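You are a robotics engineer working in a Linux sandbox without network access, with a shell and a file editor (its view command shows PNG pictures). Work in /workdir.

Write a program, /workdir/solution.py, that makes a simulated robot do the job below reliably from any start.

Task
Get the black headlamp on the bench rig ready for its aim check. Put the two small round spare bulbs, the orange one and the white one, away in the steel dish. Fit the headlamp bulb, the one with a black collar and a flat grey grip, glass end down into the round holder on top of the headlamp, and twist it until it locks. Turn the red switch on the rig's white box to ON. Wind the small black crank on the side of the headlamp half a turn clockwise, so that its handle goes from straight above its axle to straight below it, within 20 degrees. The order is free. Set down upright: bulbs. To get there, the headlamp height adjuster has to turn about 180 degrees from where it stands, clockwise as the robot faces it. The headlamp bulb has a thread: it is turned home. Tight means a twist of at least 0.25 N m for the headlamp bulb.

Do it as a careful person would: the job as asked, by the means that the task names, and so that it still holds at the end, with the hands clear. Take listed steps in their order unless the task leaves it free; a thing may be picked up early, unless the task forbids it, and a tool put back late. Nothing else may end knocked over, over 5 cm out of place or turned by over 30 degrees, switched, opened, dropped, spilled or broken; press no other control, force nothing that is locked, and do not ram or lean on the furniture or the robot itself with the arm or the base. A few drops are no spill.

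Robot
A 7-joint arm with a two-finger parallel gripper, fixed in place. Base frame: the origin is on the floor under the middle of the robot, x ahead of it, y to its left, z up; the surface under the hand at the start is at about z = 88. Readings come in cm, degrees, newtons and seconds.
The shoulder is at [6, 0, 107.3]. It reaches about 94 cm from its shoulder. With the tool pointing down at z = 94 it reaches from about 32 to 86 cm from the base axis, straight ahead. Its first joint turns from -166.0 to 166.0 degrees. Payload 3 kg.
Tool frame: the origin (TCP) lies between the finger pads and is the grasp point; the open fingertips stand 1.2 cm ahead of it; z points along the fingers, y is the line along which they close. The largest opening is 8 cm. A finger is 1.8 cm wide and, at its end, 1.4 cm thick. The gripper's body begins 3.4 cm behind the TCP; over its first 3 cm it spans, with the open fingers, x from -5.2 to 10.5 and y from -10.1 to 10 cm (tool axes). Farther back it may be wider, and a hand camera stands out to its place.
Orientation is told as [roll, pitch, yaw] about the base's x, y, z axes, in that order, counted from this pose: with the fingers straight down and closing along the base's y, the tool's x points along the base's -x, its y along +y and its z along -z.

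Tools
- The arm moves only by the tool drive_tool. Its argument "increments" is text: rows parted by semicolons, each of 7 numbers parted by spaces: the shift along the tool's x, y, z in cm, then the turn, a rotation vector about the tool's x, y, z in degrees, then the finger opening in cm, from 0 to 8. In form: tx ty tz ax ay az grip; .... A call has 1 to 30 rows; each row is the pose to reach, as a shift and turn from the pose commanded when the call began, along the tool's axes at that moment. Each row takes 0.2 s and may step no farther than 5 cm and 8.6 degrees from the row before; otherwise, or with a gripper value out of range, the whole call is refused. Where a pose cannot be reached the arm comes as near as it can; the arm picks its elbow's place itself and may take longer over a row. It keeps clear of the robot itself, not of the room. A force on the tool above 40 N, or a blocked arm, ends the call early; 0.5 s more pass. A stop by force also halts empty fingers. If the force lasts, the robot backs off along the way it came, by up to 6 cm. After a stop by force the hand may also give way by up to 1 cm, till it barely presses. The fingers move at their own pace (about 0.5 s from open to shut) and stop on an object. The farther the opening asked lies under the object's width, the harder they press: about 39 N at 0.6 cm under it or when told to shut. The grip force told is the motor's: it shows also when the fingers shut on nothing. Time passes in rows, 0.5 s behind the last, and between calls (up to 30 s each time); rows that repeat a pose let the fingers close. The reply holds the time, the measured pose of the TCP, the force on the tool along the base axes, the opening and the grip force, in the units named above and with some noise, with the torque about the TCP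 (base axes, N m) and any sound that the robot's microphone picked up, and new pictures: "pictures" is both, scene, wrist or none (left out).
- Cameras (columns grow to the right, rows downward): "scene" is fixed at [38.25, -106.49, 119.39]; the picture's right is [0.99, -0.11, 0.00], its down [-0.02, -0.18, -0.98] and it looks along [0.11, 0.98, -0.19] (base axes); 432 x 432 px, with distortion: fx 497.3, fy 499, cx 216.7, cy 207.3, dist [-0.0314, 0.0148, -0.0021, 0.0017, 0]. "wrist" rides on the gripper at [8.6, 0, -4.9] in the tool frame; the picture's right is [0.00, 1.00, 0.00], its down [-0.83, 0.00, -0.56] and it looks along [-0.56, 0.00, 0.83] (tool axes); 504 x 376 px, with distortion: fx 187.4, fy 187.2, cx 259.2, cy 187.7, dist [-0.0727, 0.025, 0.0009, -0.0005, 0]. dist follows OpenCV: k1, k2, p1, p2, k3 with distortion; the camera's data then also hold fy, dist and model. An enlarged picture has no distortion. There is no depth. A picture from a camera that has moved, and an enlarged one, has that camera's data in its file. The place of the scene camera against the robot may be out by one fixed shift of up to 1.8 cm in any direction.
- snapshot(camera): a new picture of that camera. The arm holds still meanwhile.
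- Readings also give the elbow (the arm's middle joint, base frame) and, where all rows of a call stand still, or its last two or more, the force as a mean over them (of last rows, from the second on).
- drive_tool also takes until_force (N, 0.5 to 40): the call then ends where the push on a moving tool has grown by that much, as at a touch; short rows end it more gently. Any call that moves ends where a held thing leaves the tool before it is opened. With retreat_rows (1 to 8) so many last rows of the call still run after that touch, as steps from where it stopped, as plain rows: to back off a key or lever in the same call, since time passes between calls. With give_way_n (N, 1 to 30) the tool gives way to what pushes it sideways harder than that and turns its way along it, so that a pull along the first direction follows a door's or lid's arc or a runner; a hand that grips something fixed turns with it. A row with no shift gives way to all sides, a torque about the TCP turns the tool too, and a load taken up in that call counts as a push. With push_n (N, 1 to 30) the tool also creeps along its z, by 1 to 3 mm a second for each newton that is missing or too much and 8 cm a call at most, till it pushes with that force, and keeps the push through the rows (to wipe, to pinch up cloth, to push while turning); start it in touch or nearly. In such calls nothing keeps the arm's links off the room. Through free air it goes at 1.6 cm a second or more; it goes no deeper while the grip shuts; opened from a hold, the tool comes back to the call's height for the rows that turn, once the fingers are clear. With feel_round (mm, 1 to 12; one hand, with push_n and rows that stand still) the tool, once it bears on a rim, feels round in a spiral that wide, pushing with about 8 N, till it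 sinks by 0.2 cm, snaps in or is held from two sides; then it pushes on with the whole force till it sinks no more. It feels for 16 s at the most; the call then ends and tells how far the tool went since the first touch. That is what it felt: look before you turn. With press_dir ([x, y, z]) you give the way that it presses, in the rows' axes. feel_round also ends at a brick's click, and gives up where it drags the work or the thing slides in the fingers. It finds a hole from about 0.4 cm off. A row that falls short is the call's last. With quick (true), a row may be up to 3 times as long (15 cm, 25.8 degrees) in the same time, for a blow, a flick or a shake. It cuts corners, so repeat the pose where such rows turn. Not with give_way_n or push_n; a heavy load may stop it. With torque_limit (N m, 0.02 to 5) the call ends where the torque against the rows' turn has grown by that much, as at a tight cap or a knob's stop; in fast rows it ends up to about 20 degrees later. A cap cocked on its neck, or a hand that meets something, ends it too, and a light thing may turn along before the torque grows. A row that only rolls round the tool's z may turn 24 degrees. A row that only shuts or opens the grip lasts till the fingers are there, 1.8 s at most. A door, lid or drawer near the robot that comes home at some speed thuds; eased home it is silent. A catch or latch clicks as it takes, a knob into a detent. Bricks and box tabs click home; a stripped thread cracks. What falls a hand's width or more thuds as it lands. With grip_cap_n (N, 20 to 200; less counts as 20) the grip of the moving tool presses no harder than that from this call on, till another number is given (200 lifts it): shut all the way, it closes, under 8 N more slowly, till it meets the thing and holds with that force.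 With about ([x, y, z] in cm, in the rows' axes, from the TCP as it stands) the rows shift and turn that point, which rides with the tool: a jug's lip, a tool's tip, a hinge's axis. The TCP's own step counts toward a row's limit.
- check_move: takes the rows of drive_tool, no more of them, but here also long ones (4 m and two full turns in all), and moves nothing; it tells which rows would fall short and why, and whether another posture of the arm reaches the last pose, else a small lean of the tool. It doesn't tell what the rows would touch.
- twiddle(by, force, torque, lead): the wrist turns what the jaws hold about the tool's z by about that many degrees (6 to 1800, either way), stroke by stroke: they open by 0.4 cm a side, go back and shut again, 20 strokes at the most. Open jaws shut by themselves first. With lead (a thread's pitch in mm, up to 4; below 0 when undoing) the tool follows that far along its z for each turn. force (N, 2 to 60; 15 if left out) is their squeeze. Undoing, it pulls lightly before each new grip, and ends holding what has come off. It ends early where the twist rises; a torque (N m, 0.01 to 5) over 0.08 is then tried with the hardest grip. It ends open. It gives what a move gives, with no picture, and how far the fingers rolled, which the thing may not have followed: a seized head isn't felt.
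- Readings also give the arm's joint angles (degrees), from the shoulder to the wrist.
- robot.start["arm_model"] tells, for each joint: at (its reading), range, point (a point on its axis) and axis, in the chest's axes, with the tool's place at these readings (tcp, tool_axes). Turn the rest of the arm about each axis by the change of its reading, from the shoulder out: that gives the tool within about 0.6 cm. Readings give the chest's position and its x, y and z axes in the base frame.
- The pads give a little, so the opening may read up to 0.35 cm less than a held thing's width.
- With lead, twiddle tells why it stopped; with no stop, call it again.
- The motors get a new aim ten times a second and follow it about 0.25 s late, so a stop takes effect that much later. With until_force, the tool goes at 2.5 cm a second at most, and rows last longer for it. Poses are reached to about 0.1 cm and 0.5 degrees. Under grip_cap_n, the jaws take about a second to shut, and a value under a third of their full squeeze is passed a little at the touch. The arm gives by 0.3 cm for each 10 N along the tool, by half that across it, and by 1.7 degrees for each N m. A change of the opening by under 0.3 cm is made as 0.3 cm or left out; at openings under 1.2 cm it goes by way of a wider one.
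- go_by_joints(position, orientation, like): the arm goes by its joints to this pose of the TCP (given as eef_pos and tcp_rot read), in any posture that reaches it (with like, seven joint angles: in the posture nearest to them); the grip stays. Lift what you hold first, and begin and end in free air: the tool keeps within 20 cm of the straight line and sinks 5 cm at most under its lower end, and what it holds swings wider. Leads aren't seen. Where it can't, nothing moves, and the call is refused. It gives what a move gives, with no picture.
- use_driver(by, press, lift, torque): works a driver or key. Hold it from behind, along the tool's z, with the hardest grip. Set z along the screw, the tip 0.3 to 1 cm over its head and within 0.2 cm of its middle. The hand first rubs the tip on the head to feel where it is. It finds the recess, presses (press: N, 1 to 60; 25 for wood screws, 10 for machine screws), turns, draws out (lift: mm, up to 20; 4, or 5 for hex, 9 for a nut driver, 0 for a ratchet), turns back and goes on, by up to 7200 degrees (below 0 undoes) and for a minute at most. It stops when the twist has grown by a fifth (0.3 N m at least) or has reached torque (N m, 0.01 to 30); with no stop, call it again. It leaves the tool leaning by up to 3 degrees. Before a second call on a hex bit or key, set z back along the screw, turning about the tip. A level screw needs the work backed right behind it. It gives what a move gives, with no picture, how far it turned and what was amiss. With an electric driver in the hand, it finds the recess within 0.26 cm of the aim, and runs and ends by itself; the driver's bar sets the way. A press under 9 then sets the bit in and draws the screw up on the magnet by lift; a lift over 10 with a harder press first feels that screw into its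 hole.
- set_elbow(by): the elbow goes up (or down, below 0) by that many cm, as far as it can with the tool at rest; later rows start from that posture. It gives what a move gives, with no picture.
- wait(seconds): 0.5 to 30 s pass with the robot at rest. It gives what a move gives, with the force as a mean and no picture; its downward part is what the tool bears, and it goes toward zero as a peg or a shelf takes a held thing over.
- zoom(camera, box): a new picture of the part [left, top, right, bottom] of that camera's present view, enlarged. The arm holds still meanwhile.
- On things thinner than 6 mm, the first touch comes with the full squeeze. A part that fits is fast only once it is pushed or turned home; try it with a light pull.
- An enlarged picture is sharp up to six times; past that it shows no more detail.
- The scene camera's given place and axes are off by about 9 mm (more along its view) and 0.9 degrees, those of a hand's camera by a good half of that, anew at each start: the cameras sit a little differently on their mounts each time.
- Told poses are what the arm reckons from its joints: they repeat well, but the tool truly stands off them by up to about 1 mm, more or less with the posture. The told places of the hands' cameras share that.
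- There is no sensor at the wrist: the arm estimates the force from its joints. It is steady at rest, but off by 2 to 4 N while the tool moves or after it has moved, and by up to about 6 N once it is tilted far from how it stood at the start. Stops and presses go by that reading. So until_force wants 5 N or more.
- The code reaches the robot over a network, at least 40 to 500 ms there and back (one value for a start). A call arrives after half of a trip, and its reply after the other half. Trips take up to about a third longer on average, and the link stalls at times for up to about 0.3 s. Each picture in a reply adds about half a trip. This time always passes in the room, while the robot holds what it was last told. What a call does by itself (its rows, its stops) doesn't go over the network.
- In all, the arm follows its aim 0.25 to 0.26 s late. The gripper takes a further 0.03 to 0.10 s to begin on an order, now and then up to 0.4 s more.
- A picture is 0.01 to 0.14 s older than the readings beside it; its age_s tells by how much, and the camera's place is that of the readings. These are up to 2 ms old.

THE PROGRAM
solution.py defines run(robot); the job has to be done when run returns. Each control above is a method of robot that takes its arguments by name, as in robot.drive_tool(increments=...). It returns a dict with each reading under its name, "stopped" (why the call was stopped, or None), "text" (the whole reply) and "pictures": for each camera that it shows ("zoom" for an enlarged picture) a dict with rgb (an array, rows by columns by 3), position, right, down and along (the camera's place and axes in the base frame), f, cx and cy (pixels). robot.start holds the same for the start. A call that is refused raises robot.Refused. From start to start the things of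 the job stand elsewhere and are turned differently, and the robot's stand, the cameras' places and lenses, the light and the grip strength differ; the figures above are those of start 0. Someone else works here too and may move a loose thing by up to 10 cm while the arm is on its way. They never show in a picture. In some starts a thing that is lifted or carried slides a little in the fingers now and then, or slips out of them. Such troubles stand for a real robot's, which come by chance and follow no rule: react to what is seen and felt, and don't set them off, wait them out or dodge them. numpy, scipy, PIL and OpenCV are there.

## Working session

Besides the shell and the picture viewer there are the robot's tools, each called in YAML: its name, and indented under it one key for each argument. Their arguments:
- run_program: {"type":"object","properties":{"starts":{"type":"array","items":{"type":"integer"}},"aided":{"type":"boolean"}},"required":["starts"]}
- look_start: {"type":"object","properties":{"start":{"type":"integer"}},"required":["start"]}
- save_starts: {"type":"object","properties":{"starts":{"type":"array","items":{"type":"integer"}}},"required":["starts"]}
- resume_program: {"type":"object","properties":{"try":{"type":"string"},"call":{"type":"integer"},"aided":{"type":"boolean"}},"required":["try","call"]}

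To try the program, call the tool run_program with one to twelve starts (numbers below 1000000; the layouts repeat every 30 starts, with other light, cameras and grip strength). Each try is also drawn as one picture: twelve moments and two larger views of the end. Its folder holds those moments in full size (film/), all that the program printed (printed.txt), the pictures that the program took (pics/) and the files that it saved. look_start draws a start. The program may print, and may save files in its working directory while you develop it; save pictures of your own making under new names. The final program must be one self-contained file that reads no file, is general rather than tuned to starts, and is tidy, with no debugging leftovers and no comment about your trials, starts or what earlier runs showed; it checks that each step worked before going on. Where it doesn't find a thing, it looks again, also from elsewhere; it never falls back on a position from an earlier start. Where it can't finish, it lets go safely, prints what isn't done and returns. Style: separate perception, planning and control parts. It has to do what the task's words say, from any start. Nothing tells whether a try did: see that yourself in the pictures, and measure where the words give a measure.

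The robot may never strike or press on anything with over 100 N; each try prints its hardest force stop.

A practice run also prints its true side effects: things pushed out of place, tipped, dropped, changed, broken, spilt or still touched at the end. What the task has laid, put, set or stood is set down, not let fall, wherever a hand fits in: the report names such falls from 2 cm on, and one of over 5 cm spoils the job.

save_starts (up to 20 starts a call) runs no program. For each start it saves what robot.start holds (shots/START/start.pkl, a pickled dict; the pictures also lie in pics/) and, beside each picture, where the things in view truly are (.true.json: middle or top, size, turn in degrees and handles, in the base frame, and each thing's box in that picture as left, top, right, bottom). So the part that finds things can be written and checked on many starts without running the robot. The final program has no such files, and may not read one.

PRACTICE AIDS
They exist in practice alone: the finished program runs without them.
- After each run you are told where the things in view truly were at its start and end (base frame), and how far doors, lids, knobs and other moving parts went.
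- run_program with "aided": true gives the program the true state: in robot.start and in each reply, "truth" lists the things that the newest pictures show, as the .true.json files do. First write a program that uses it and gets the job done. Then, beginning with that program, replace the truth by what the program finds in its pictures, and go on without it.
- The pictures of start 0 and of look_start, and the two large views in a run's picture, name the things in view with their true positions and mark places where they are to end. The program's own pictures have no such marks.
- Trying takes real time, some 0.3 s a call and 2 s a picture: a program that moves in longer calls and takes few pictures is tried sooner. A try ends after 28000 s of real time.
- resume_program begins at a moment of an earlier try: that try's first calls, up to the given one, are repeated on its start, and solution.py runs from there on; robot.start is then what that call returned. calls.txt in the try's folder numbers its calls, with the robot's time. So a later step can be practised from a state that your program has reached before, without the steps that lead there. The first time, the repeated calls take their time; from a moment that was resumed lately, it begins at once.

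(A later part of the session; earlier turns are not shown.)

run_program:
  starts: [42,3,4,6,8,10]
  aided: true

```text
start 42: the program ran to its end; ended at 335 s after 174 calls; force stops 0; side effects: none; picture: runs/020_start42/film.png
truly, at the start (base frame, cm): indicator bulb middle [11.8, -50.7, 89.2], turned -6.0 degrees; steel parts dish middle [3.6, -66.1, 90.1], turned -153.0 degrees; brake light bulb middle [43.8, -14.3, 89.2], turned -30.0 degrees; headlamp bulb holder middle [47.4, -68.6, 106.4], turned 45.0 degrees; headlamp rig switch middle [12.5, -81.8, 96.0], turned to 0.0 degrees (shut 0.0, open 90.0); headlamp height adjuster middle [35.1, -57.7, 101.3], turned to -0.0 degrees (shut 0.0, open 360.0)
truly, at the end (base frame, cm): indicator bulb middle [2.1, -68.7, 90.6], turned 59.0 degrees; steel parts dish middle [3.6, -66.1, 90.1], turned -153.0 degrees; brake light bulb middle [5.3, -63.1, 90.6], turned -121.0 degrees; headlamp bulb holder middle [47.4, -68.6, 106.4], turned 45.0 degrees; headlamp rig switch middle [12.5, -81.8, 96.0], turned to 90.0 degrees (shut 0.0, open 90.0); headlamp height adjuster middle [35.1, -57.7, 96.7], turned to 180.9 degrees (shut 0.0, open 360.0); headlamp bulb middle [47.4, -68.6, 108.4], turned 86.0 degrees; headlamp reflector middle [38.8, -73.3, 99.0], turned to 0.2 degrees (shut 0.0, open 360.0)
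truly, parts that move: headlamp rig switch turns from 0 (shut) to 90 (open) degrees: 0 at the start, 0 to 90 on the way, 90 at the end; headlamp height adjuster turns from 0 (shut) to 360 (open) degrees: -0 at the start, -0.6 to 180.9 on the way, 180.9 at the end; headlamp reflector turns from 0 (shut) to 360 (open) degrees: -0 at the start, -0 to 0.2 on the way, 0.2 at the end; battery load tester load 10 s button slides from 0 (shut) to 6 (open) mm: -0 at the start, -0 to -0 on the way, -0 at the end; alternator load dial turns from 0 (shut) to 120 (open) degrees: 0 at the start, 0 to 0 on the way, 0 at the end; belt tension knob turns from 0 (shut) to 90 (open) degrees: -0 at the start, -0 to -0 on the way, -0 at the end; alternator rig switch turns from 0 (shut) to 90 (open) degrees: 0 at the start, 0 to 0 on the way, 0 at the end; rig alternator pulley turns from 0 (shut) to 360 (open) degrees: 0 at the start, 0 to 0 on the way, 0 at the end
The headlamp is ready for its aim check.
tilts {'o': 0, 'w': 0, 'd': 0, 'h': 0}

start 3: the program ran to its end; ended at 273 s after 182 calls; force stops 0; side effects: none; picture: runs/020_start3/film.png
truly, at the start (base frame, cm): indicator bulb middle [18.2, 47.7, 89.2], turned 60.0 degrees; steel parts dish middle [53.2, 16.8, 90.1], turned 47.0 degrees; brake light bulb middle [32.0, 42.1, 89.2], turned 90.0 degrees; headlamp bulb holder middle [65.1, 50.9, 106.4], turned 135.0 degrees; headlamp rig switch middle [78.3, 16.0, 96.0], turned to 0.0 degrees (shut 0.0, open 90.0); headlamp height adjuster middle [54.2, 38.6, 101.3], turned to -0.0 degrees (shut 0.0, open 360.0); headlamp bulb middle [46.0, 24.7, 91.1], turned -45.0 degrees; belt tension knob middle [26.7, 60.6, 106.0], turned to -0.0 degrees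 (shut 0.0, open 90.0); alternator load dial middle [33.4, 53.9, 97.0], turned to 0.0 degrees (shut 0.0, open 120.0)
truly, at the end (base frame, cm): indicator bulb middle [56.0, 16.8, 90.6], turned 178.0 degrees; steel parts dish middle [53.2, 16.8, 90.1], turned 47.0 degrees; brake light bulb middle [50.0, 17.0, 90.6], turned 0.0 degrees; headlamp bulb holder middle [65.1, 50.9, 106.4], turned 135.0 degrees; headlamp rig switch middle [78.3, 16.1, 96.0], turned to 90.0 degrees (shut 0.0, open 90.0); headlamp height adjuster middle [54.1, 38.6, 96.7], turned to 180.7 degrees (shut 0.0, open 360.0); headlamp bulb middle [65.1, 50.9, 108.4], turned -178.0 degrees; headlamp reflector middle [69.8, 42.3, 99.0], turned to 0.2 degrees (shut 0.0, open 360.0)
truly, parts that move: headlamp rig switch turns from 0 (shut) to 90 (open) degrees: 0 at the start, 0 to 90 on the way, 90 at the end; headlamp height adjuster turns from 0 (shut) to 360 (open) degrees: -0 at the start, -0.4 to 180.7 on the way, 180.7 at the end; belt tension knob turns from 0 (shut) to 90 (open) degrees: -0 at the start, -0 to -0 on the way, -0 at the end; alternator load dial turns from 0 (shut) to 120 (open) degrees: 0 at the start, 0 to 0 on the way, 0 at the end; headlamp reflector turns from 0 (shut) to 360 (open) degrees: -0 at the start, -0 to 0.2 on the way, 0.2 at the end; battery load tester load 10 s button slides from 0 (shut) to 6 (open) mm: -0 at the start, -0 to -0 on the way, -0 at the end; pulley drawer slides from 0 (shut) to 400 (open) mm: 0 at the start, 0 to 0 on the way, 0 at the end; alternator rig switch turns from 0 (shut) to 90 (open) degrees: 0 at the start, 0 to 0 on the way, 0 at the end
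The headlamp is ready for its aim check.
tilts {'o': 0, 'w': 0, 'd': 0, 'h': 0}

start 4: the program ran to its end; ended at 288 s after 186 calls; force stops 0; side effects: none; picture: runs/020_start4/film.png
truly, at the start (base frame, cm): indicator bulb middle [40.9, -17.1, 89.2], turned 132.0 degrees; steel parts dish middle [41.6, -35.3, 90.1], turned -179.0 degrees; brake light bulb middle [41.0, 24.9, 89.2], turned 30.0 degrees; headlamp bulb holder middle [82.0, -5.0, 106.4], turned 90.0 degrees; headlamp rig switch middle [66.7, -39.0, 96.0], turned to 0.0 degrees (shut 0.0, open 90.0); headlamp height adjuster middle [65.6, -6.0, 101.3], turned to -0.0 degrees (shut 0.0, open 360.0); belt tension knob middle [61.7, 29.0, 106.0], turned to -0.0 degrees (shut 0.0, open 90.0); alternator load dial middle [61.7, 19.5, 97.0], turned to 0.0 degrees (shut 0.0, open 120.0); alternator rig switch middle [61.7, 29.0, 97.0], turned to 0.0 degrees (shut 0.0, open 90.0); headlamp bulb middle [50.0, -10.0, 91.1], turned -90.0 degrees
truly, at the end (base frame, cm): indicator bulb middle [41.7, -38.6, 90.6], turned 89.0 degrees; steel parts dish middle [41.6, -35.3, 90.1], turned -179.0 degrees; brake light bulb middle [39.9, -32.3, 90.6], turned -60.0 degrees; headlamp bulb holder middle [82.0, -5.0, 106.4], turned 90.0 degrees; headlamp rig switch middle [66.7, -39.0, 96.0], turned to 90.0 degrees (shut 0.0, open 90.0); headlamp height adjuster middle [65.6, -6.0, 96.7], turned to 181.0 degrees (shut 0.0, open 360.0); headlamp bulb middle [82.0, -5.0, 108.4], turned 140.0 degrees; headlamp reflector middle [79.3, -14.4, 99.0], turned to 0.2 degrees (shut 0.0, open 360.0)
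truly, parts that move: headlamp rig switch turns from 0 (shut) to 90 (open) degrees: 0 at the start, 0 to 90 on the way, 90 at the end; headlamp height adjuster turns from 0 (shut) to 360 (open) degrees: -0 at the start, -1.1 to 181 on the way, 181 at the end; belt tension knob turns from 0 (shut) to 90 (open) degrees: -0 at the start, -0 to -0 on the way, -0 at the end; alternator load dial turns from 0 (shut) to 120 (open) degrees: 0 at the start, 0 to 0 on the way, 0 at the end; alternator rig switch turns from 0 (shut) to 90 (open) degrees: 0 at the start, 0 to 0 on the way, 0 at the end; headlamp reflector turns from 0 (shut) to 360 (open) degrees: -0 at the start, -0 to 0.2 on the way, 0.2 at the end; battery load tester load 10 s button slides from 0 (shut) to 6 (open) mm: -0 at the start, -0 to -0 on the way, -0 at the end; pulley drawer slides from 0 (shut) to 400 (open) mm: 0 at the start, 0 to 0 on the way, 0 at the end
The headlamp is ready for its aim check.
tilts {'o': 0, 'w': 0, 'd': 0, 'h': 0}

start 6: the program ran to its end; ended at 262 s after 179 calls; force stops 0; side effects: none; picture: runs/020_start6/film.png
truly, at the start (base frame, cm): indicator bulb middle [43.7, -13.5, 89.2], turned -70.0 degrees; steel parts dish middle [57.0, -28.2, 90.1], turned 164.0 degrees; brake light bulb middle [50.8, 13.0, 89.2], turned 90.0 degrees; headlamp bulb holder middle [82.0, -5.0, 106.4], turned 90.0 degrees; headlamp rig switch middle [66.7, -39.0, 96.0], turned to 0.0 degrees (shut 0.0, open 90.0); headlamp height adjuster middle [65.6, -6.0, 101.3], turned to -0.0 degrees (shut 0.0, open 360.0); headlamp bulb middle [50.0, -10.0, 91.1], turned -90.0 degrees; headlamp reflector middle [79.3, -14.4, 99.0], turned to -0.0 degrees (shut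 0.0, open 360.0)
truly, at the end (base frame, cm): indicator bulb middle [53.8, -28.2, 90.6], turned -1.0 degrees; steel parts dish middle [57.0, -28.2, 90.1], turned 164.0 degrees; brake light bulb middle [60.2, -28.2, 90.6], turned 178.0 degrees; headlamp bulb holder middle [82.0, -5.0, 106.4], turned 90.0 degrees; headlamp rig switch middle [66.7, -39.0, 96.0], turned to 90.0 degrees (shut 0.0, open 90.0); headlamp height adjuster middle [65.6, -6.0, 96.7], turned to 180.0 degrees (shut 0.0, open 360.0); headlamp bulb middle [82.0, -5.0, 108.4], turned 139.0 degrees; headlamp reflector middle [79.3, -14.4, 99.0], turned to 0.2 degrees (shut 0.0, open 360.0)
truly, parts that move: headlamp rig switch turns from 0 (shut) to 90 (open) degrees: 0 at the start, 0 to 90 on the way, 90 at the end; headlamp height adjuster turns from 0 (shut) to 360 (open) degrees: -0 at the start, -0.2 to 180 on the way, 180 at the end; headlamp reflector turns from 0 (shut) to 360 (open) degrees: -0 at the start, -0 to 0.2 on the way, 0.2 at the end; battery load tester load 10 s button slides from 0 (shut) to 6 (open) mm: -0 at the start, -0 to -0 on the way, -0 at the end; pulley drawer slides from 0 (shut) to 400 (open) mm: 0 at the start, 0 to 0 on the way, 0 at the end; alternator load dial turns from 0 (shut) to 120 (open) degrees: 0 at the start, 0 to 0 on the way, 0 at the end; belt tension knob turns from 0 (shut) to 90 (open) degrees: -0 at the start, -0 to -0 on the way, -0 at the end; alternator rig switch turns from 0 (shut) to 90 (open) degrees: 0 at the start, 0 to 0 on the way, 0 at the end
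The headlamp is ready for its aim check.
tilts {'o': 0, 'w': 0, 'd': 0, 'h': 0}

start 8: the program ran to its end; ended at 302 s after 193 calls; force stops 0; side effects: none; picture: runs/020_start8/film.png
truly, at the start (base frame, cm): indicator bulb middle [16.8, 37.0, 89.2], turned -59.0 degrees; steel parts dish middle [53.5, 22.3, 90.1], turned 49.0 degrees; brake light bulb middle [30.4, 53.3, 89.2], turned 25.0 degrees; headlamp bulb holder middle [58.0, 58.0, 106.4], turned 135.0 degrees; headlamp rig switch middle [71.2, 23.1, 96.0], turned to 0.0 degrees (shut 0.0, open 90.0); headlamp height adjuster middle [47.1, 45.7, 101.3], turned to -0.0 degrees (shut 0.0, open 360.0)
truly, at the end (base frame, cm): indicator bulb middle [56.4, 22.2, 90.6], turned 179.0 degrees; steel parts dish middle [53.5, 22.3, 90.1], turned 49.0 degrees; brake light bulb middle [51.6, 23.4, 90.6], turned 107.0 degrees; headlamp bulb holder middle [58.0, 58.0, 106.4], turned 135.0 degrees; headlamp rig switch middle [71.2, 23.1, 96.0], turned to 90.0 degrees (shut 0.0, open 90.0); headlamp height adjuster middle [47.1, 45.7, 96.7], turned to 180.1 degrees (shut 0.0, open 360.0); headlamp bulb middle [58.0, 58.0, 108.4], turned -175.0 degrees; headlamp reflector middle [62.7, 49.4, 99.0], turned to 0.2 degrees (shut 0.0, open 360.0)
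truly, parts that move: headlamp rig switch turns from 0 (shut) to 90 (open) degrees: 0 at the start, 0 to 90 on the way, 90 at the end; headlamp height adjuster turns from 0 (shut) to 360 (open) degrees: -0 at the start, -0.4 to 180.1 on the way, 180.1 at the end; alternator load dial turns from 0 (shut) to 120 (open) degrees: 0 at the start, 0 to 0 on the way, 0 at the end; headlamp reflector turns from 0 (shut) to 360 (open) degrees: -0 at the start, -0 to 0.2 on the way, 0.2 at the end; battery load tester load 10 s button slides from 0 (shut) to 6 (open) mm: -0 at the start, -0 to -0 on the way, -0 at the end; pulley drawer slides from 0 (shut) to 400 (open) mm: 0 at the start, 0 to 0 on the way, 0 at the end; belt tension knob turns from 0 (shut) to 90 (open) degrees: -0 at the start, -0 to -0 on the way, -0 at the end; alternator rig switch turns from 0 (shut) to 90 (open) degrees: 0 at the start, 0 to 0 on the way, 0 at the end
The headlamp is ready for its aim check.
tilts {'o': 0, 'w': 0, 'd': 0, 'h': 0}

start 10: the program ran to its end; ended at 270 s after 180 calls; force stops 0; side effects: none; picture: runs/020_start10/film.png
truly, at the start (base frame, cm): indicator bulb middle [44.0, 13.6, 89.2], turned -9.0 degrees; steel parts dish middle [55.8, 2.8, 90.1], turned 30.0 degrees; brake light bulb middle [50.8, 30.2, 89.2], turned -43.0 degrees; headlamp bulb holder middle [65.1, 50.9, 106.4], turned 135.0 degrees; headlamp rig switch middle [78.3, 16.0, 96.0], turned to 0.0 degrees (shut 0.0, open 90.0); headlamp height adjuster middle [54.2, 38.6, 101.3], turned to -0.0 degrees (shut 0.0, open 360.0); belt tension knob middle [26.7, 60.6, 106.0], turned to -0.0 degrees (shut 0.0, open 90.0); alternator load dial middle [33.4, 53.9, 97.0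], turned to 0.0 degrees (shut 0.0, open 120.0); alternator rig switch middle [26.7, 60.6, 97.0], turned to 0.0 degrees (shut 0.0, open 90.0)
truly, at the end (base frame, cm): indicator bulb middle [52.9, 4.5, 90.6], turned -31.0 degrees; steel parts dish middle [55.8, 2.8, 90.1], turned 30.0 degrees; brake light bulb middle [58.7, 1.1, 90.6], turned 150.0 degrees; headlamp bulb holder middle [65.1, 50.9, 106.4], turned 135.0 degrees; headlamp rig switch middle [78.3, 16.1, 96.0], turned to 90.0 degrees (shut 0.0, open 90.0); headlamp height adjuster middle [54.2, 38.6, 96.7], turned to 179.8 degrees (shut 0.0, open 360.0); headlamp bulb middle [65.1, 50.9, 108.4], turned -178.0 degrees; headlamp reflector middle [69.8, 42.3, 99.0], turned to 0.2 degrees (shut 0.0, open 360.0)
truly, parts that move: headlamp rig switch turns from 0 (shut) to 90 (open) degrees: 0 at the start, 0 to 90 on the way, 90 at the end; headlamp height adjuster turns from 0 (shut) to 360 (open) degrees: -0 at the start, -0.1 to 179.8 on the way, 179.8 at the end; belt tension knob turns from 0 (shut) to 90 (open) degrees: -0 at the start, -0 to -0 on the way, -0 at the end; alternator load dial turns from 0 (shut) to 120 (open) degrees: 0 at the start, 0 to 0 on the way, 0 at the end; alternator rig switch turns from 0 (shut) to 90 (open) degrees: 0 at the start, 0 to 0 on the way, 0 at the end; headlamp reflector turns from 0 (shut) to 360 (open) degrees: -0 at the start, -0 to 0.2 on the way, 0.2 at the end; battery load tester load 10 s button slides from 0 (shut) to 6 (open) mm: -0 at the start, -0 to -0 on the way, -0 at the end; rig alternator pulley turns from 0 (shut) to 360 (open) degrees: 0 at the start, 0 to 0 on the way, 0 at the end
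The headlamp is ready for its aim check.
tilts {'o': 0, 'w': 0, 'd': 0, 'h': 0}
```

```bash
cd /workdir && for r in runs/020_*; do echo == $r; grep -E 'set_down dr|set_down/release|HELD|PRINT|NOTE .* None' $r/out.txt | sed 's/put_away\///; s/  */ /g' | cut -c1-150 | awk 'NR<=12'; done
```

```text
== runs/020_start10
 HELD [ 0.02 -0.09 0.11] [ 0. -0.12 -0. ] true-seen [ 0.09 0.03 -0.05] tilt 0
82 123s set_down dr [-40.97 -25.78 90.99] az-75 l0 F [-1. 1. 6.] T [-0.36 -0.12 0.14] g 2.38 16.4
83 124s set_down dr [-40.97 -25.78 90.99] az-75 l0 F [-1. 1. 2.] T [-0.38 -0.13 0.13] g 2.38 16.0
84 125s set_down/release/set_fingers dr [-40.97 -25.79 91.09] az-75 l0 F [-1. 1. 1.] T [-0.37 -0.13 -0.03] g 3.48 0.1
85 126s set_down dr [-41.03 -25.77 94.74] az-75 l0 F [-0. 1. 0.] T [-0.29 -0.28 0.07] g 3.48 0.1
103 157s set_down dr [-40.03 -29.38 91.07] az105 l9 F [0. 1. 5.] T [-0.55 -0.02 0.12] g 2.35 15.7
104 158s set_down dr [-40.03 -29.38 91.07] az105 l9 F [0. 0. 2.] T [-0.49 -0.02 0.14] g 2.35 16.4
105 160s set_down/release/set_fingers dr [-40.03 -29.41 91.17] az105 l9 F [0. 1. 2.] T [-0.33 0.03 0.03] g 3.46 0.1
106 161s set_down dr [-40.06 -29.39 94.81] az105 l9 F [-0. 1. -0.] T [-0.4 -0.09 -0.28] g 3.46 0.2
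PRINT The headlamp is ready for its aim check.
== runs/020_start3
 HELD [-0. 0.01 -0.02] [ 0. -0.41 0. ] true-seen [0. 0.09 0.02] tilt 0
88 138s set_down dr [-31.14 -17.12 90.95] az-45 l0 F [-3. 3. 8.] T [-0.15 -0.35 0.04] g 2.38 17.7
89 139s set_down dr [-31.14 -17.12 90.95] az-45 l0 F [-2. 2. 3.] T [-0.17 -0.33 0.02] g 2.38 18.0
90 140s set_down/release/set_fingers dr [-31.15 -17.13 90.95] az-45 l0 F [-2. 2. 3.] T [-0.18 -0.33 0.02] g 3.47 0.1
91 141s set_down dr [-31.17 -17.12 94.62] az-45 l0 F [-3. 1. -0.] T [-0.08 -0.47 0.08] g 3.47 0.0
108 167s set_down dr [-33.62 -14.46 90.98] az-45 l0 F [-4. -0. 5.] T [-0.1 -0.37 0.19] g 2.38 17.6
109 168s set_down dr [-33.6 -14.44 91.06] az-45 l0 F [-4. -0. 3.] T [-0.05 -0.4 0.12] g 2.38 18.1
110 169s set_down/release/set_fingers dr [-33.6 -14.44 91.07] az-45 l0 F [-4. -0. 3.] T [-0.08 -0.39 0.13] g 3.47 0.0
111 172s set_down dr [-33.68 -14.53 94.62] az-45 l0 F [-5. 1. -0.] T [ 0.12 -0.46 -0.06] g 3.47 0.0
PRINT The headlamp is ready for its aim check.
== runs/020_start4
 HELD [-0.02 0.07 -0.01] [-0. -0.31 -0. ] true-seen [ 0.03 -0.05 0.01] tilt 0
89 136s set_down dr [-40.14 -32.44 90.92] az91 l0 F [-1. 1. 7.] T [ 0.01 -0.13 0.17] g 2.38 18.0
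90 137s set_down dr [-40.14 -32.44 90.92] az91 l0 F [-0. 1. 3.] T [ 0.02 -0.15 0.17] g 2.38 17.6
91 138s set_down/release/set_fingers dr [-40.14 -32.44 90.92] az91 l0 F [-0. 0. 2.] T [ 0.02 -0.16 0.17] g 3.48 0.2
92 139s set_down dr [-40.19 -32.41 94.58] az91 l0 F [-0. -0. -0.] T [ 0.2 -0.08 0.04] g 3.48 0.0
111 174s set_down dr [-41.19 -28.9 91.01] az-60 l0 F [2. 2. 6.] T [-0.03 0.11 0.19] g 2.36 19.1
112 175s set_down dr [-41.18 -28.93 91.11] az-60 l0 F [1. 2. 2.] T [-0.09 0.08 0.11] g 2.36 18.8
113 176s set_down/release/set_fingers dr [-41.18 -28.93 91.11] az-60 l0 F [1. 2. 1.] T [-0.08 0.07 0.12] g 3.46 0.0
114 177s set_down dr [-41.22 -28.87 94.75] az-60 l0 F [ 2. -1. -0.] T [ 0.16 0.14 -0.05] g 3.46 0.1
PRINT The headlamp is ready for its aim check.
== runs/020_start42
 HELD [0.04 0.07 0.01] [ 0. -0.72 -0. ] true-seen [-0.13 0.01 0.02] tilt 0
80 157s set_down dr [-32.13 -31.1 90.98] az-75 l0 F [-0. 1. 5.] T [-0.31 -0.09 0.07] g 2.38 17.2
81 158s set_down dr [-32.13 -31.09 90.99] az-75 l0 F [-0. 1. 2.] T [-0.28 -0.11 0.07] g 2.38 17.3
82 160s set_down/release/set_fingers dr [-32.13 -31.09 90.99] az-75 l0 F [-0. 1. 2.] T [-0.25 -0.14 0.08] g 3.48 0.0
83 162s set_down dr [-32.13 -31.12 94.67] az-75 l0 F [-2. 0. -2.] T [ 0.08 -0.28 -0.14] g 3.48 0.1
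104 202s set_down dr [-33.17 -27.44 90.99] az-75 l0 F [-0. 0. 4.] T [-0.13 -0.17 0.01] g 2.35 19.7
105 204s set_down dr [-33.17 -27.44 90.99] az-75 l0 F [-0. -1. 1.] T [-0.02 0.01 -0.02] g 2.35 20.1
106 206s set_down/release/set_fingers dr [-33.18 -27.43 90.99] az-75 l0 F [-1. -1. 0.] T [-0.03 0.01 -0.02] g 3.45 0.1
107 208s set_down dr [-33.15 -27.47 94.68] az-75 l0 F [-3. -0. -0.] T [-0.19 -0.18 -0.08] g 3.45 0.2
PRINT The headlamp is ready for its aim check.
== runs/020_start6
 HELD [ 0.18 -0.03 -0.13] [-0. -0.24 0. ] true-seen [-0. -0.03 0.11] tilt 0
82 118s set_down dr [-26.61 -23.3 90.95] az0 l0 F [-1. -1. 6.] T [ 0.11 -0.01 0.05] g 2.36 20.3
83 119s set_down dr [-26.62 -23.3 90.95] az0 l0 F [-1. -1. 2.] T [ 0.07 -0.02 0.07] g 2.36 20.8
84 120s set_down/release/set_fingers dr [-26.62 -23.3 90.95] az0 l0 F [-1. -1. 1.] T [ 0.06 -0.03 0.07] g 3.46 0.1
85 122s set_down dr [-26.66 -23.31 94.64] az0 l0 F [-0. -1. 1.] T [ 0.07 -0.04 -0.09] g 3.46 0.0
105 153s set_down dr [-22.87 -23.31 90.99] az-9 l9 F [ 0. -1. 5.] T [ 0.1 -0.04 -0.08] g 2.38 19.6
106 154s set_down dr [-22.87 -23.31 91. ] az-9 l9 F [ 0. -2. 2.] T [ 0.09 -0.04 -0.1 ] g 2.38 20.3
107 156s set_down/release/set_fingers dr [-22.87 -23.32 90.99] az-9 l9 F [ 0. -2. 2.] T [ 0.1 -0.03 -0.09] g 3.48 0.1
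108 157s set_down dr [-22.93 -23.28 94.7 ] az-9 l9 F [ 1. -1. 0.] T [ 0.1 -0.07 -0.11] g 3.48 0.1
PRINT The headlamp is ready for its aim check.
== runs/020_start8
 HELD [-0.03 0.03 0.07] [ 0. -0.33 -0. ] true-seen [-0.1 0.09 -0.05] tilt 0
85 134s set_down dr [-27.14 -23.57 90.96] az-45 l0 F [-1. -1. 4.] T [ 0.18 -0.13 0.1 ] g 2.37 19.9
86 136s set_down dr [-27.16 -23.57 91.03] az-45 l0 F [-0. -1. -1.] T [ 0.18 -0.09 0.12] g 2.37 20.9
87 137s set_down/release/set_fingers dr [-27.15 -23.57 91.03] az-45 l0 F [-0. -1. -1.] T [ 0.16 -0.11 0.12] g 3.48 0.0
88 138s set_down dr [-27.16 -23.56 94.68] az-45 l0 F [ 0. -1. -4.] T [ 0.03 -0.04 0.08] g 3.48 0.1
112 178s set_down dr [-28.43 -18.98 91.49] az-89 l14 F [ 1. -0. 3.] T [ 0. -0.04 -0.05] g 2.44 17.1
113 179s set_down dr [-28.44 -18.96 91.55] az-89 l14 F [ 0. -1. 0.] T [-0.04 -0.1 -0.06] g 2.44 17.0
114 181s set_down/release/set_fingers dr [-28.44 -18.96 91.55] az-89 l14 F [ 0. -1. 0.] T [-0.02 -0.08 -0.05] g 3.48 0.0
115 182s set_down dr [-28.46 -18.98 95.28] az-89 l14 F [-0. -1. -2.] T [0.19 0.08 0.12] g 3.48 0.1
PRINT The headlamp is ready for its aim check.
```

run_program:
  starts: [14,16,18,19,20,22]
  aided: true

```text
start 14: the program ran to its end; ended at 379 s after 241 calls; force stops 0; side effects: none; picture: runs/021_start14/film.png
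truly, at the start (base frame, cm): indicator bulb middle [26.6, 33.9, 89.2], turned -38.0 degrees; steel parts dish middle [71.4, -2.8, 90.1], turned 117.0 degrees; brake light bulb middle [15.4, 36.2, 89.2], turned -155.0 degrees; headlamp bulb holder middle [72.1, 43.8, 106.4], turned 135.0 degrees; headlamp rig switch middle [85.4, 9.0, 96.0], turned to 0.0 degrees (shut 0.0, open 90.0); headlamp height adjuster middle [61.2, 31.5, 101.3], turned to -0.0 degrees (shut 0.0, open 360.0); belt tension knob middle [33.7, 53.5, 106.0], turned to -0.0 degrees (shut 0.0, open 90.0); alternator load dial middle [40.5, 46.8, 97.0], turned to 0.0 degrees (shut 0.0, open 120.0); alternator rig switch middle [33.7, 53.5, 97.0], turned to 0.0 degrees (shut 0.0, open 90.0)
truly, at the end (base frame, cm): indicator bulb middle [68.5, -4.2, 90.6], turned 29.0 degrees; steel parts dish middle [71.4, -2.8, 90.1], turned 117.0 degrees; brake light bulb middle [74.0, -1.3, 90.6], turned -152.0 degrees; headlamp bulb holder middle [72.1, 43.8, 106.4], turned 135.0 degrees; headlamp rig switch middle [85.3, 9.0, 96.0], turned to 90.0 degrees (shut 0.0, open 90.0); headlamp height adjuster middle [61.2, 31.6, 96.7], turned to 180.8 degrees (shut 0.0, open 360.0); headlamp bulb middle [72.1, 43.8, 108.4], turned 178.0 degrees; headlamp reflector middle [76.8, 35.3, 99.0], turned to 0.2 degrees (shut 0.0, open 360.0)
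truly, parts that move: headlamp rig switch turns from 0 (shut) to 90 (open) degrees: 0 at the start, 0 to 90 on the way, 90 at the end; headlamp height adjuster turns from 0 (shut) to 360 (open) degrees: -0 at the start, -1.1 to 180.8 on the way, 180.8 at the end; belt tension knob turns from 0 (shut) to 90 (open) degrees: -0 at the start, -0 to -0 on the way, -0 at the end; alternator load dial turns from 0 (shut) to 120 (open) degrees: 0 at the start, 0 to 0 on the way, 0 at the end; alternator rig switch turns from 0 (shut) to 90 (open) degrees: 0 at the start, 0 to 0 on the way, 0 at the end; headlamp reflector turns from 0 (shut) to 360 (open) degrees: -0 at the start, -0 to 0.2 on the way, 0.2 at the end; battery load tester load 10 s button slides from 0 (shut) to 6 (open) mm: -0 at the start, -0 to -0 on the way, -0 at the end; pulley drawer slides from 0 (shut) to 400 (open) mm: 0 at the start, 0 to 0 on the way, 0 at the end
The headlamp is ready for its aim check.
tilts {'o': 0, 'w': 0, 'd': 0, 'h': 0}

start 16: the program ran to its end; ended at 295 s after 193 calls; force stops 0; side effects: none; picture: runs/021_start16/film.png
truly, at the start (base frame, cm): indicator bulb middle [31.5, 33.5, 89.2], turned -74.0 degrees; steel parts dish middle [59.8, 7.3, 90.1], turned -11.0 degrees; brake light bulb middle [29.8, 54.2, 89.2], turned -20.0 degrees; headlamp bulb holder middle [65.1, 58.0, 106.4], turned 135.0 degrees; headlamp rig switch middle [78.3, 23.1, 96.0], turned to 0.0 degrees (shut 0.0, open 90.0); headlamp height adjuster middle [54.2, 45.7, 101.3], turned to -0.0 degrees (shut 0.0, open 360.0)
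truly, at the end (base frame, cm): indicator bulb middle [57.4, 8.8, 90.6], turned -31.0 degrees; steel parts dish middle [59.8, 7.3, 90.1], turned -11.0 degrees; brake light bulb middle [60.7, 5.7, 90.6], turned -104.0 degrees; headlamp bulb holder middle [65.1, 58.0, 106.4], turned 135.0 degrees; headlamp rig switch middle [78.3, 23.1, 96.0], turned to 90.0 degrees (shut 0.0, open 90.0); headlamp height adjuster middle [54.1, 45.7, 96.7], turned to 180.5 degrees (shut 0.0, open 360.0); headlamp bulb middle [65.1, 58.0, 108.4], turned -175.0 degrees; headlamp reflector middle [69.8, 49.4, 99.0], turned to 0.2 degrees (shut 0.0, open 360.0)
truly, parts that move: headlamp rig switch turns from 0 (shut) to 90 (open) degrees: 0 at the start, 0 to 90 on the way, 90 at the end; headlamp height adjuster turns from 0 (shut) to 360 (open) degrees: -0 at the start, -0.2 to 180.5 on the way, 180.5 at the end; belt tension knob turns from 0 (shut) to 90 (open) degrees: -0 at the start, -0 to -0 on the way, -0 at the end; alternator load dial turns from 0 (shut) to 120 (open) degrees: 0 at the start, 0 to 0 on the way, 0 at the end; headlamp reflector turns from 0 (shut) to 360 (open) degrees: -0 at the start, -0 to 0.2 on the way, 0.2 at the end; pulley drawer slides from 0 (shut) to 400 (open) mm: 0 at the start, 0 to 0 on the way, 0 at the end; alternator rig switch turns from 0 (shut) to 90 (open) degrees: 0 at the start, 0 to 0 on the way, 0 at the end; rig alternator pulley turns from 0 (shut) to 360 (open) degrees: 0 at the start, 0 to 0 on the way, 0 at the end
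The headlamp is ready for its aim check.
tilts {'o': 0, 'w': 0, 'd': 0, 'h': 0}

start 18: the program ran to its end; ended at 299 s after 191 calls; force stops 0; side effects: none; picture: runs/021_start18/film.png
truly, at the start (base frame, cm): indicator bulb middle [47.3, 20.2, 89.2], turned -55.0 degrees; steel parts dish middle [74.3, -0.9, 90.1], turned 114.0 degrees; brake light bulb middle [42.1, 39.1, 89.2], turned 140.0 degrees; headlamp bulb holder middle [72.1, 50.9, 106.4], turned 135.0 degrees; headlamp rig switch middle [85.4, 16.0, 96.0], turned to 0.0 degrees (shut 0.0, open 90.0); headlamp height adjuster middle [61.2, 38.6, 101.3], turned to -0.0 degrees (shut 0.0, open 360.0)
truly, at the end (base frame, cm): indicator bulb middle [71.5, 0.7, 90.6], turned -31.0 degrees; steel parts dish middle [74.3, -0.9, 90.1], turned 114.0 degrees; brake light bulb middle [76.7, -2.7, 90.6], turned 149.0 degrees; headlamp bulb holder middle [72.1, 50.9, 106.4], turned 135.0 degrees; headlamp rig switch middle [85.3, 16.1, 96.0], turned to 90.0 degrees (shut 0.0, open 90.0); headlamp height adjuster middle [61.2, 38.6, 96.7], turned to 181.5 degrees (shut 0.0, open 360.0); headlamp bulb middle [72.1, 50.9, 108.4], turned -172.0 degrees; headlamp reflector middle [76.8, 42.3, 99.0], turned to 0.2 degrees (shut 0.0, open 360.0)
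truly, parts that move: headlamp rig switch turns from 0 (shut) to 90 (open) degrees: 0 at the start, 0 to 90 on the way, 90 at the end; headlamp height adjuster turns from 0 (shut) to 360 (open) degrees: -0 at the start, -0 to 181.5 on the way, 181.5 at the end; headlamp reflector turns from 0 (shut) to 360 (open) degrees: -0 at the start, -0 to 0.2 on the way, 0.2 at the end; alternator load dial turns from 0 (shut) to 120 (open) degrees: 0 at the start, 0 to 0 on the way, 0 at the end; belt tension knob turns from 0 (shut) to 90 (open) degrees: -0 at the start, -0 to -0 on the way, -0 at the end; alternator rig switch turns from 0 (shut) to 90 (open) degrees: 0 at the start, 0 to 0 on the way, 0 at the end; belt guard turns from 0 (shut) to 100 (open) degrees: 0 at the start, 0 to 0 on the way, 0 at the end; rig alternator pulley turns from 0 (shut) to 360 (open) degrees: 0 at the start, 0 to 0 on the way, 0 at the end
The headlamp is ready for its aim check.
tilts {'o': 0, 'w': 0, 'd': 0, 'h': 0}

start 19: the program ran to its end; ended at 784 s after 533 calls; force stops 0; side effects: headlamp bulb tipped; picture: runs/021_start19/film.png
truly, at the start (base frame, cm): indicator bulb middle [13.1, 35.6, 89.2], turned -59.0 degrees; steel parts dish middle [58.4, 4.0, 90.1], turned -179.0 degrees; brake light bulb middle [12.7, 52.5, 89.2], turned 86.0 degrees; headlamp bulb holder middle [61.5, 47.4, 106.4], turned 135.0 degrees; headlamp rig switch middle [74.7, 12.5, 96.0], turned to 0.0 degrees (shut 0.0, open 90.0); headlamp height adjuster middle [50.6, 35.1, 101.3], turned to -0.0 degrees (shut 0.0, open 360.0)
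truly, at the end (base frame, cm): indicator bulb middle [61.0, 5.5, 90.6], turned -151.0 degrees; steel parts dish middle [58.4, 4.0, 90.1], turned -179.0 degrees; brake light bulb middle [55.7, 2.6, 90.6], turned 29.0 degrees; headlamp bulb holder middle [61.5, 47.4, 106.4], turned 135.0 degrees; headlamp rig switch middle [74.7, 12.5, 96.0], turned to 90.0 degrees (shut 0.0, open 90.0); headlamp height adjuster middle [50.6, 35.1, 96.7], turned to 180.0 degrees (shut 0.0, open 360.0); headlamp bulb middle [53.8, 22.4, 90.0], turned 162.0 degrees; headlamp reflector middle [66.2, 38.8, 99.0], turned to 0.2 degrees (shut 0.0, open 360.0)
truly, parts that move: headlamp rig switch turns from 0 (shut) to 90 (open) degrees: 0 at the start, 0 to 90 on the way, 90 at the end; headlamp height adjuster turns from 0 (shut) to 360 (open) degrees: -0 at the start, -0 to 180 on the way, 180 at the end; headlamp reflector turns from 0 (shut) to 360 (open) degrees: -0 at the start, -0 to 0.2 on the way, 0.2 at the end; battery load tester load 10 s button slides from 0 (shut) to 6 (open) mm: -0 at the start, -0 to -0 on the way, -0 at the end; alternator load dial turns from 0 (shut) to 120 (open) degrees: 0 at the start, 0 to 0 on the way, 0 at the end; belt tension knob turns from 0 (shut) to 90 (open) degrees: -0 at the start, -0 to -0 on the way, -0 at the end; alternator rig switch turns from 0 (shut) to 90 (open) degrees: 0 at the start, 0 to 0 on the way, 0 at the end; rig alternator pulley turns from 0 (shut) to 360 (open) degrees: 0 at the start, 0 to 0 on the way, 0 at the end
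Trying to fit the headlamp bulb: the arm stopped on its way (the held thing left the tool; the commanded pose is now the measured one).
Trying to fit the headlamp bulb: the headlamp bulb was not found.
Trying to fit the headlamp bulb: the headlamp bulb was not found.
Trying to fit the headlamp bulb: the headlamp bulb was not found.
Trying to fit the headlamp bulb: the headlamp bulb was not found.
Trying to fit the headlamp bulb: the headlamp bulb was not found.
Trying to fit the headlamp bulb: the headlamp bulb was not found.
Trying to fit the headlamp bulb: the headlamp bulb was not found.
Trying to fit the headlamp bulb: the headlamp bulb was not found.
Not done: fit the headlamp bulb.
tilts {'o': 0, 'w': 0, 'd': 0, 'h': 90}

start 20: the program ran to its end; ended at 473 s after 325 calls; force stops 0; side effects: none; picture: runs/021_start20/film.png
truly, at the start (base frame, cm): indicator bulb middle [33.3, -53.2, 89.2], turned -147.0 degrees; steel parts dish middle [23.4, -63.6, 90.1], turned 145.0 degrees; brake light bulb middle [40.1, -17.3, 89.2], turned 67.0 degrees; headlamp bulb holder middle [58.0, -65.1, 106.4], turned 45.0 degrees; headlamp rig switch middle [23.1, -78.3, 96.0], turned to 0.0 degrees (shut 0.0, open 90.0); headlamp height adjuster middle [45.7, -54.2, 101.3], turned to -0.0 degrees (shut 0.0, open 360.0)
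truly, at the end (base frame, cm): indicator bulb middle [21.9, -66.1, 90.6], turned 59.0 degrees; steel parts dish middle [23.4, -63.6, 90.1], turned 145.0 degrees; brake light bulb middle [25.1, -60.7, 90.6], turned -121.0 degrees; headlamp bulb holder middle [58.0, -65.1, 106.4], turned 45.0 degrees; headlamp rig switch middle [23.1, -78.3, 96.0], turned to 90.0 degrees (shut 0.0, open 90.0); headlamp height adjuster middle [45.7, -54.1, 96.7], turned to 180.5 degrees (shut 0.0, open 360.0); headlamp bulb middle [58.0, -65.1, 108.4], turned 89.0 degrees; headlamp reflector middle [49.4, -69.8, 99.0], turned to 0.2 degrees (shut 0.0, open 360.0)
truly, parts that move: headlamp rig switch turns from 0 (shut) to 90 (open) degrees: 0 at the start, 0 to 90 on the way, 90 at the end; headlamp height adjuster turns from 0 (shut) to 360 (open) degrees: -0 at the start, -0.7 to 180.5 on the way, 180.5 at the end; headlamp reflector turns from 0 (shut) to 360 (open) degrees: -0 at the start, -0 to 0.2 on the way, 0.2 at the end; battery load tester load 10 s button slides from 0 (shut) to 6 (open) mm: -0 at the start, -0 to -0 on the way, -0 at the end; pulley drawer slides from 0 (shut) to 400 (open) mm: 0 at the start, 0 to 0 on the way, 0 at the end; alternator load dial turns from 0 (shut) to 120 (open) degrees: 0 at the start, 0 to 0 on the way, 0 at the end; belt tension knob turns from 0 (shut) to 90 (open) degrees: -0 at the start, -0 to -0 on the way, -0 at the end; alternator rig switch turns from 0 (shut) to 90 (open) degrees: 0 at the start, 0 to 0 on the way, 0 at the end
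Trying to fit the headlamp bulb: the headlamp bulb does not sit well in the fingers.
Trying to fit the headlamp bulb: the headlamp bulb does not sit well in the fingers.
Trying to put the white bulb away: the white bulb was not found.
The headlamp is ready for its aim check.
tilts {'o': 0, 'w': 0, 'd': 0, 'h': 0}

start 22: the program ran to its end; ended at 328 s after 186 calls; force stops 0; side effects: none; picture: runs/021_start22/film.png
truly, at the start (base frame, cm): indicator bulb middle [65.8, -1.6, 89.2], turned -124.0 degrees; steel parts dish middle [51.3, -34.2, 90.1], turned 11.0 degrees; brake light bulb middle [55.0, 12.6, 89.2], turned -48.0 degrees; headlamp bulb holder middle [87.0, 5.0, 106.4], turned 90.0 degrees; headlamp rig switch middle [71.7, -29.0, 96.0], turned to 0.0 degrees (shut 0.0, open 90.0); headlamp height adjuster middle [70.6, 4.0, 101.3], turned to -0.0 degrees (shut 0.0, open 360.0); headlamp bulb middle [55.0, 0.0, 91.1], turned -90.0 degrees; headlamp reflector middle [84.3, -4.4, 99.0], turned to -0.0 degrees (shut 0.0, open 360.0)
truly, at the end (base frame, cm): indicator bulb middle [49.9, -31.7, 90.6], turned -61.0 degrees; steel parts dish middle [51.3, -34.2, 90.1], turned 11.0 degrees; brake light bulb middle [53.0, -36.9, 90.6], turned 119.0 degrees; headlamp bulb holder middle [87.0, 5.0, 106.4], turned 90.0 degrees; headlamp rig switch middle [71.7, -29.0, 96.0], turned to 90.0 degrees (shut 0.0, open 90.0); headlamp height adjuster middle [70.6, 4.1, 96.7], turned to 180.8 degrees (shut 0.0, open 360.0); headlamp bulb middle [87.0, 5.0, 108.4], turned 143.0 degrees; headlamp reflector middle [84.3, -4.4, 99.0], turned to 0.2 degrees (shut 0.0, open 360.0)
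truly, parts that move: headlamp rig switch turns from 0 (shut) to 90 (open) degrees: 0 at the start, 0 to 90 on the way, 90 at the end; headlamp height adjuster turns from 0 (shut) to 360 (open) degrees: -0 at the start, -0.1 to 180.8 on the way, 180.8 at the end; headlamp reflector turns from 0 (shut) to 360 (open) degrees: -0 at the start, -0 to 0.2 on the way, 0.2 at the end; battery load tester load 10 s button slides from 0 (shut) to 6 (open) mm: -0 at the start, -0 to -0 on the way, -0 at the end; pulley drawer slides from 0 (shut) to 400 (open) mm: 0 at the start, 0 to 0 on the way, 0 at the end; alternator load dial turns from 0 (shut) to 120 (open) degrees: 0 at the start, 0 to 0 on the way, 0 at the end; belt tension knob turns from 0 (shut) to 90 (open) degrees: -0 at the start, -0 to -0 on the way, -0 at the end; alternator rig switch turns from 0 (shut) to 90 (open) degrees: 0 at the start, 0 to 0 on the way, 0 at the end
The headlamp is ready for its aim check.
tilts {'o': 0, 'w': 0, 'd': 0, 'h': 0}
```

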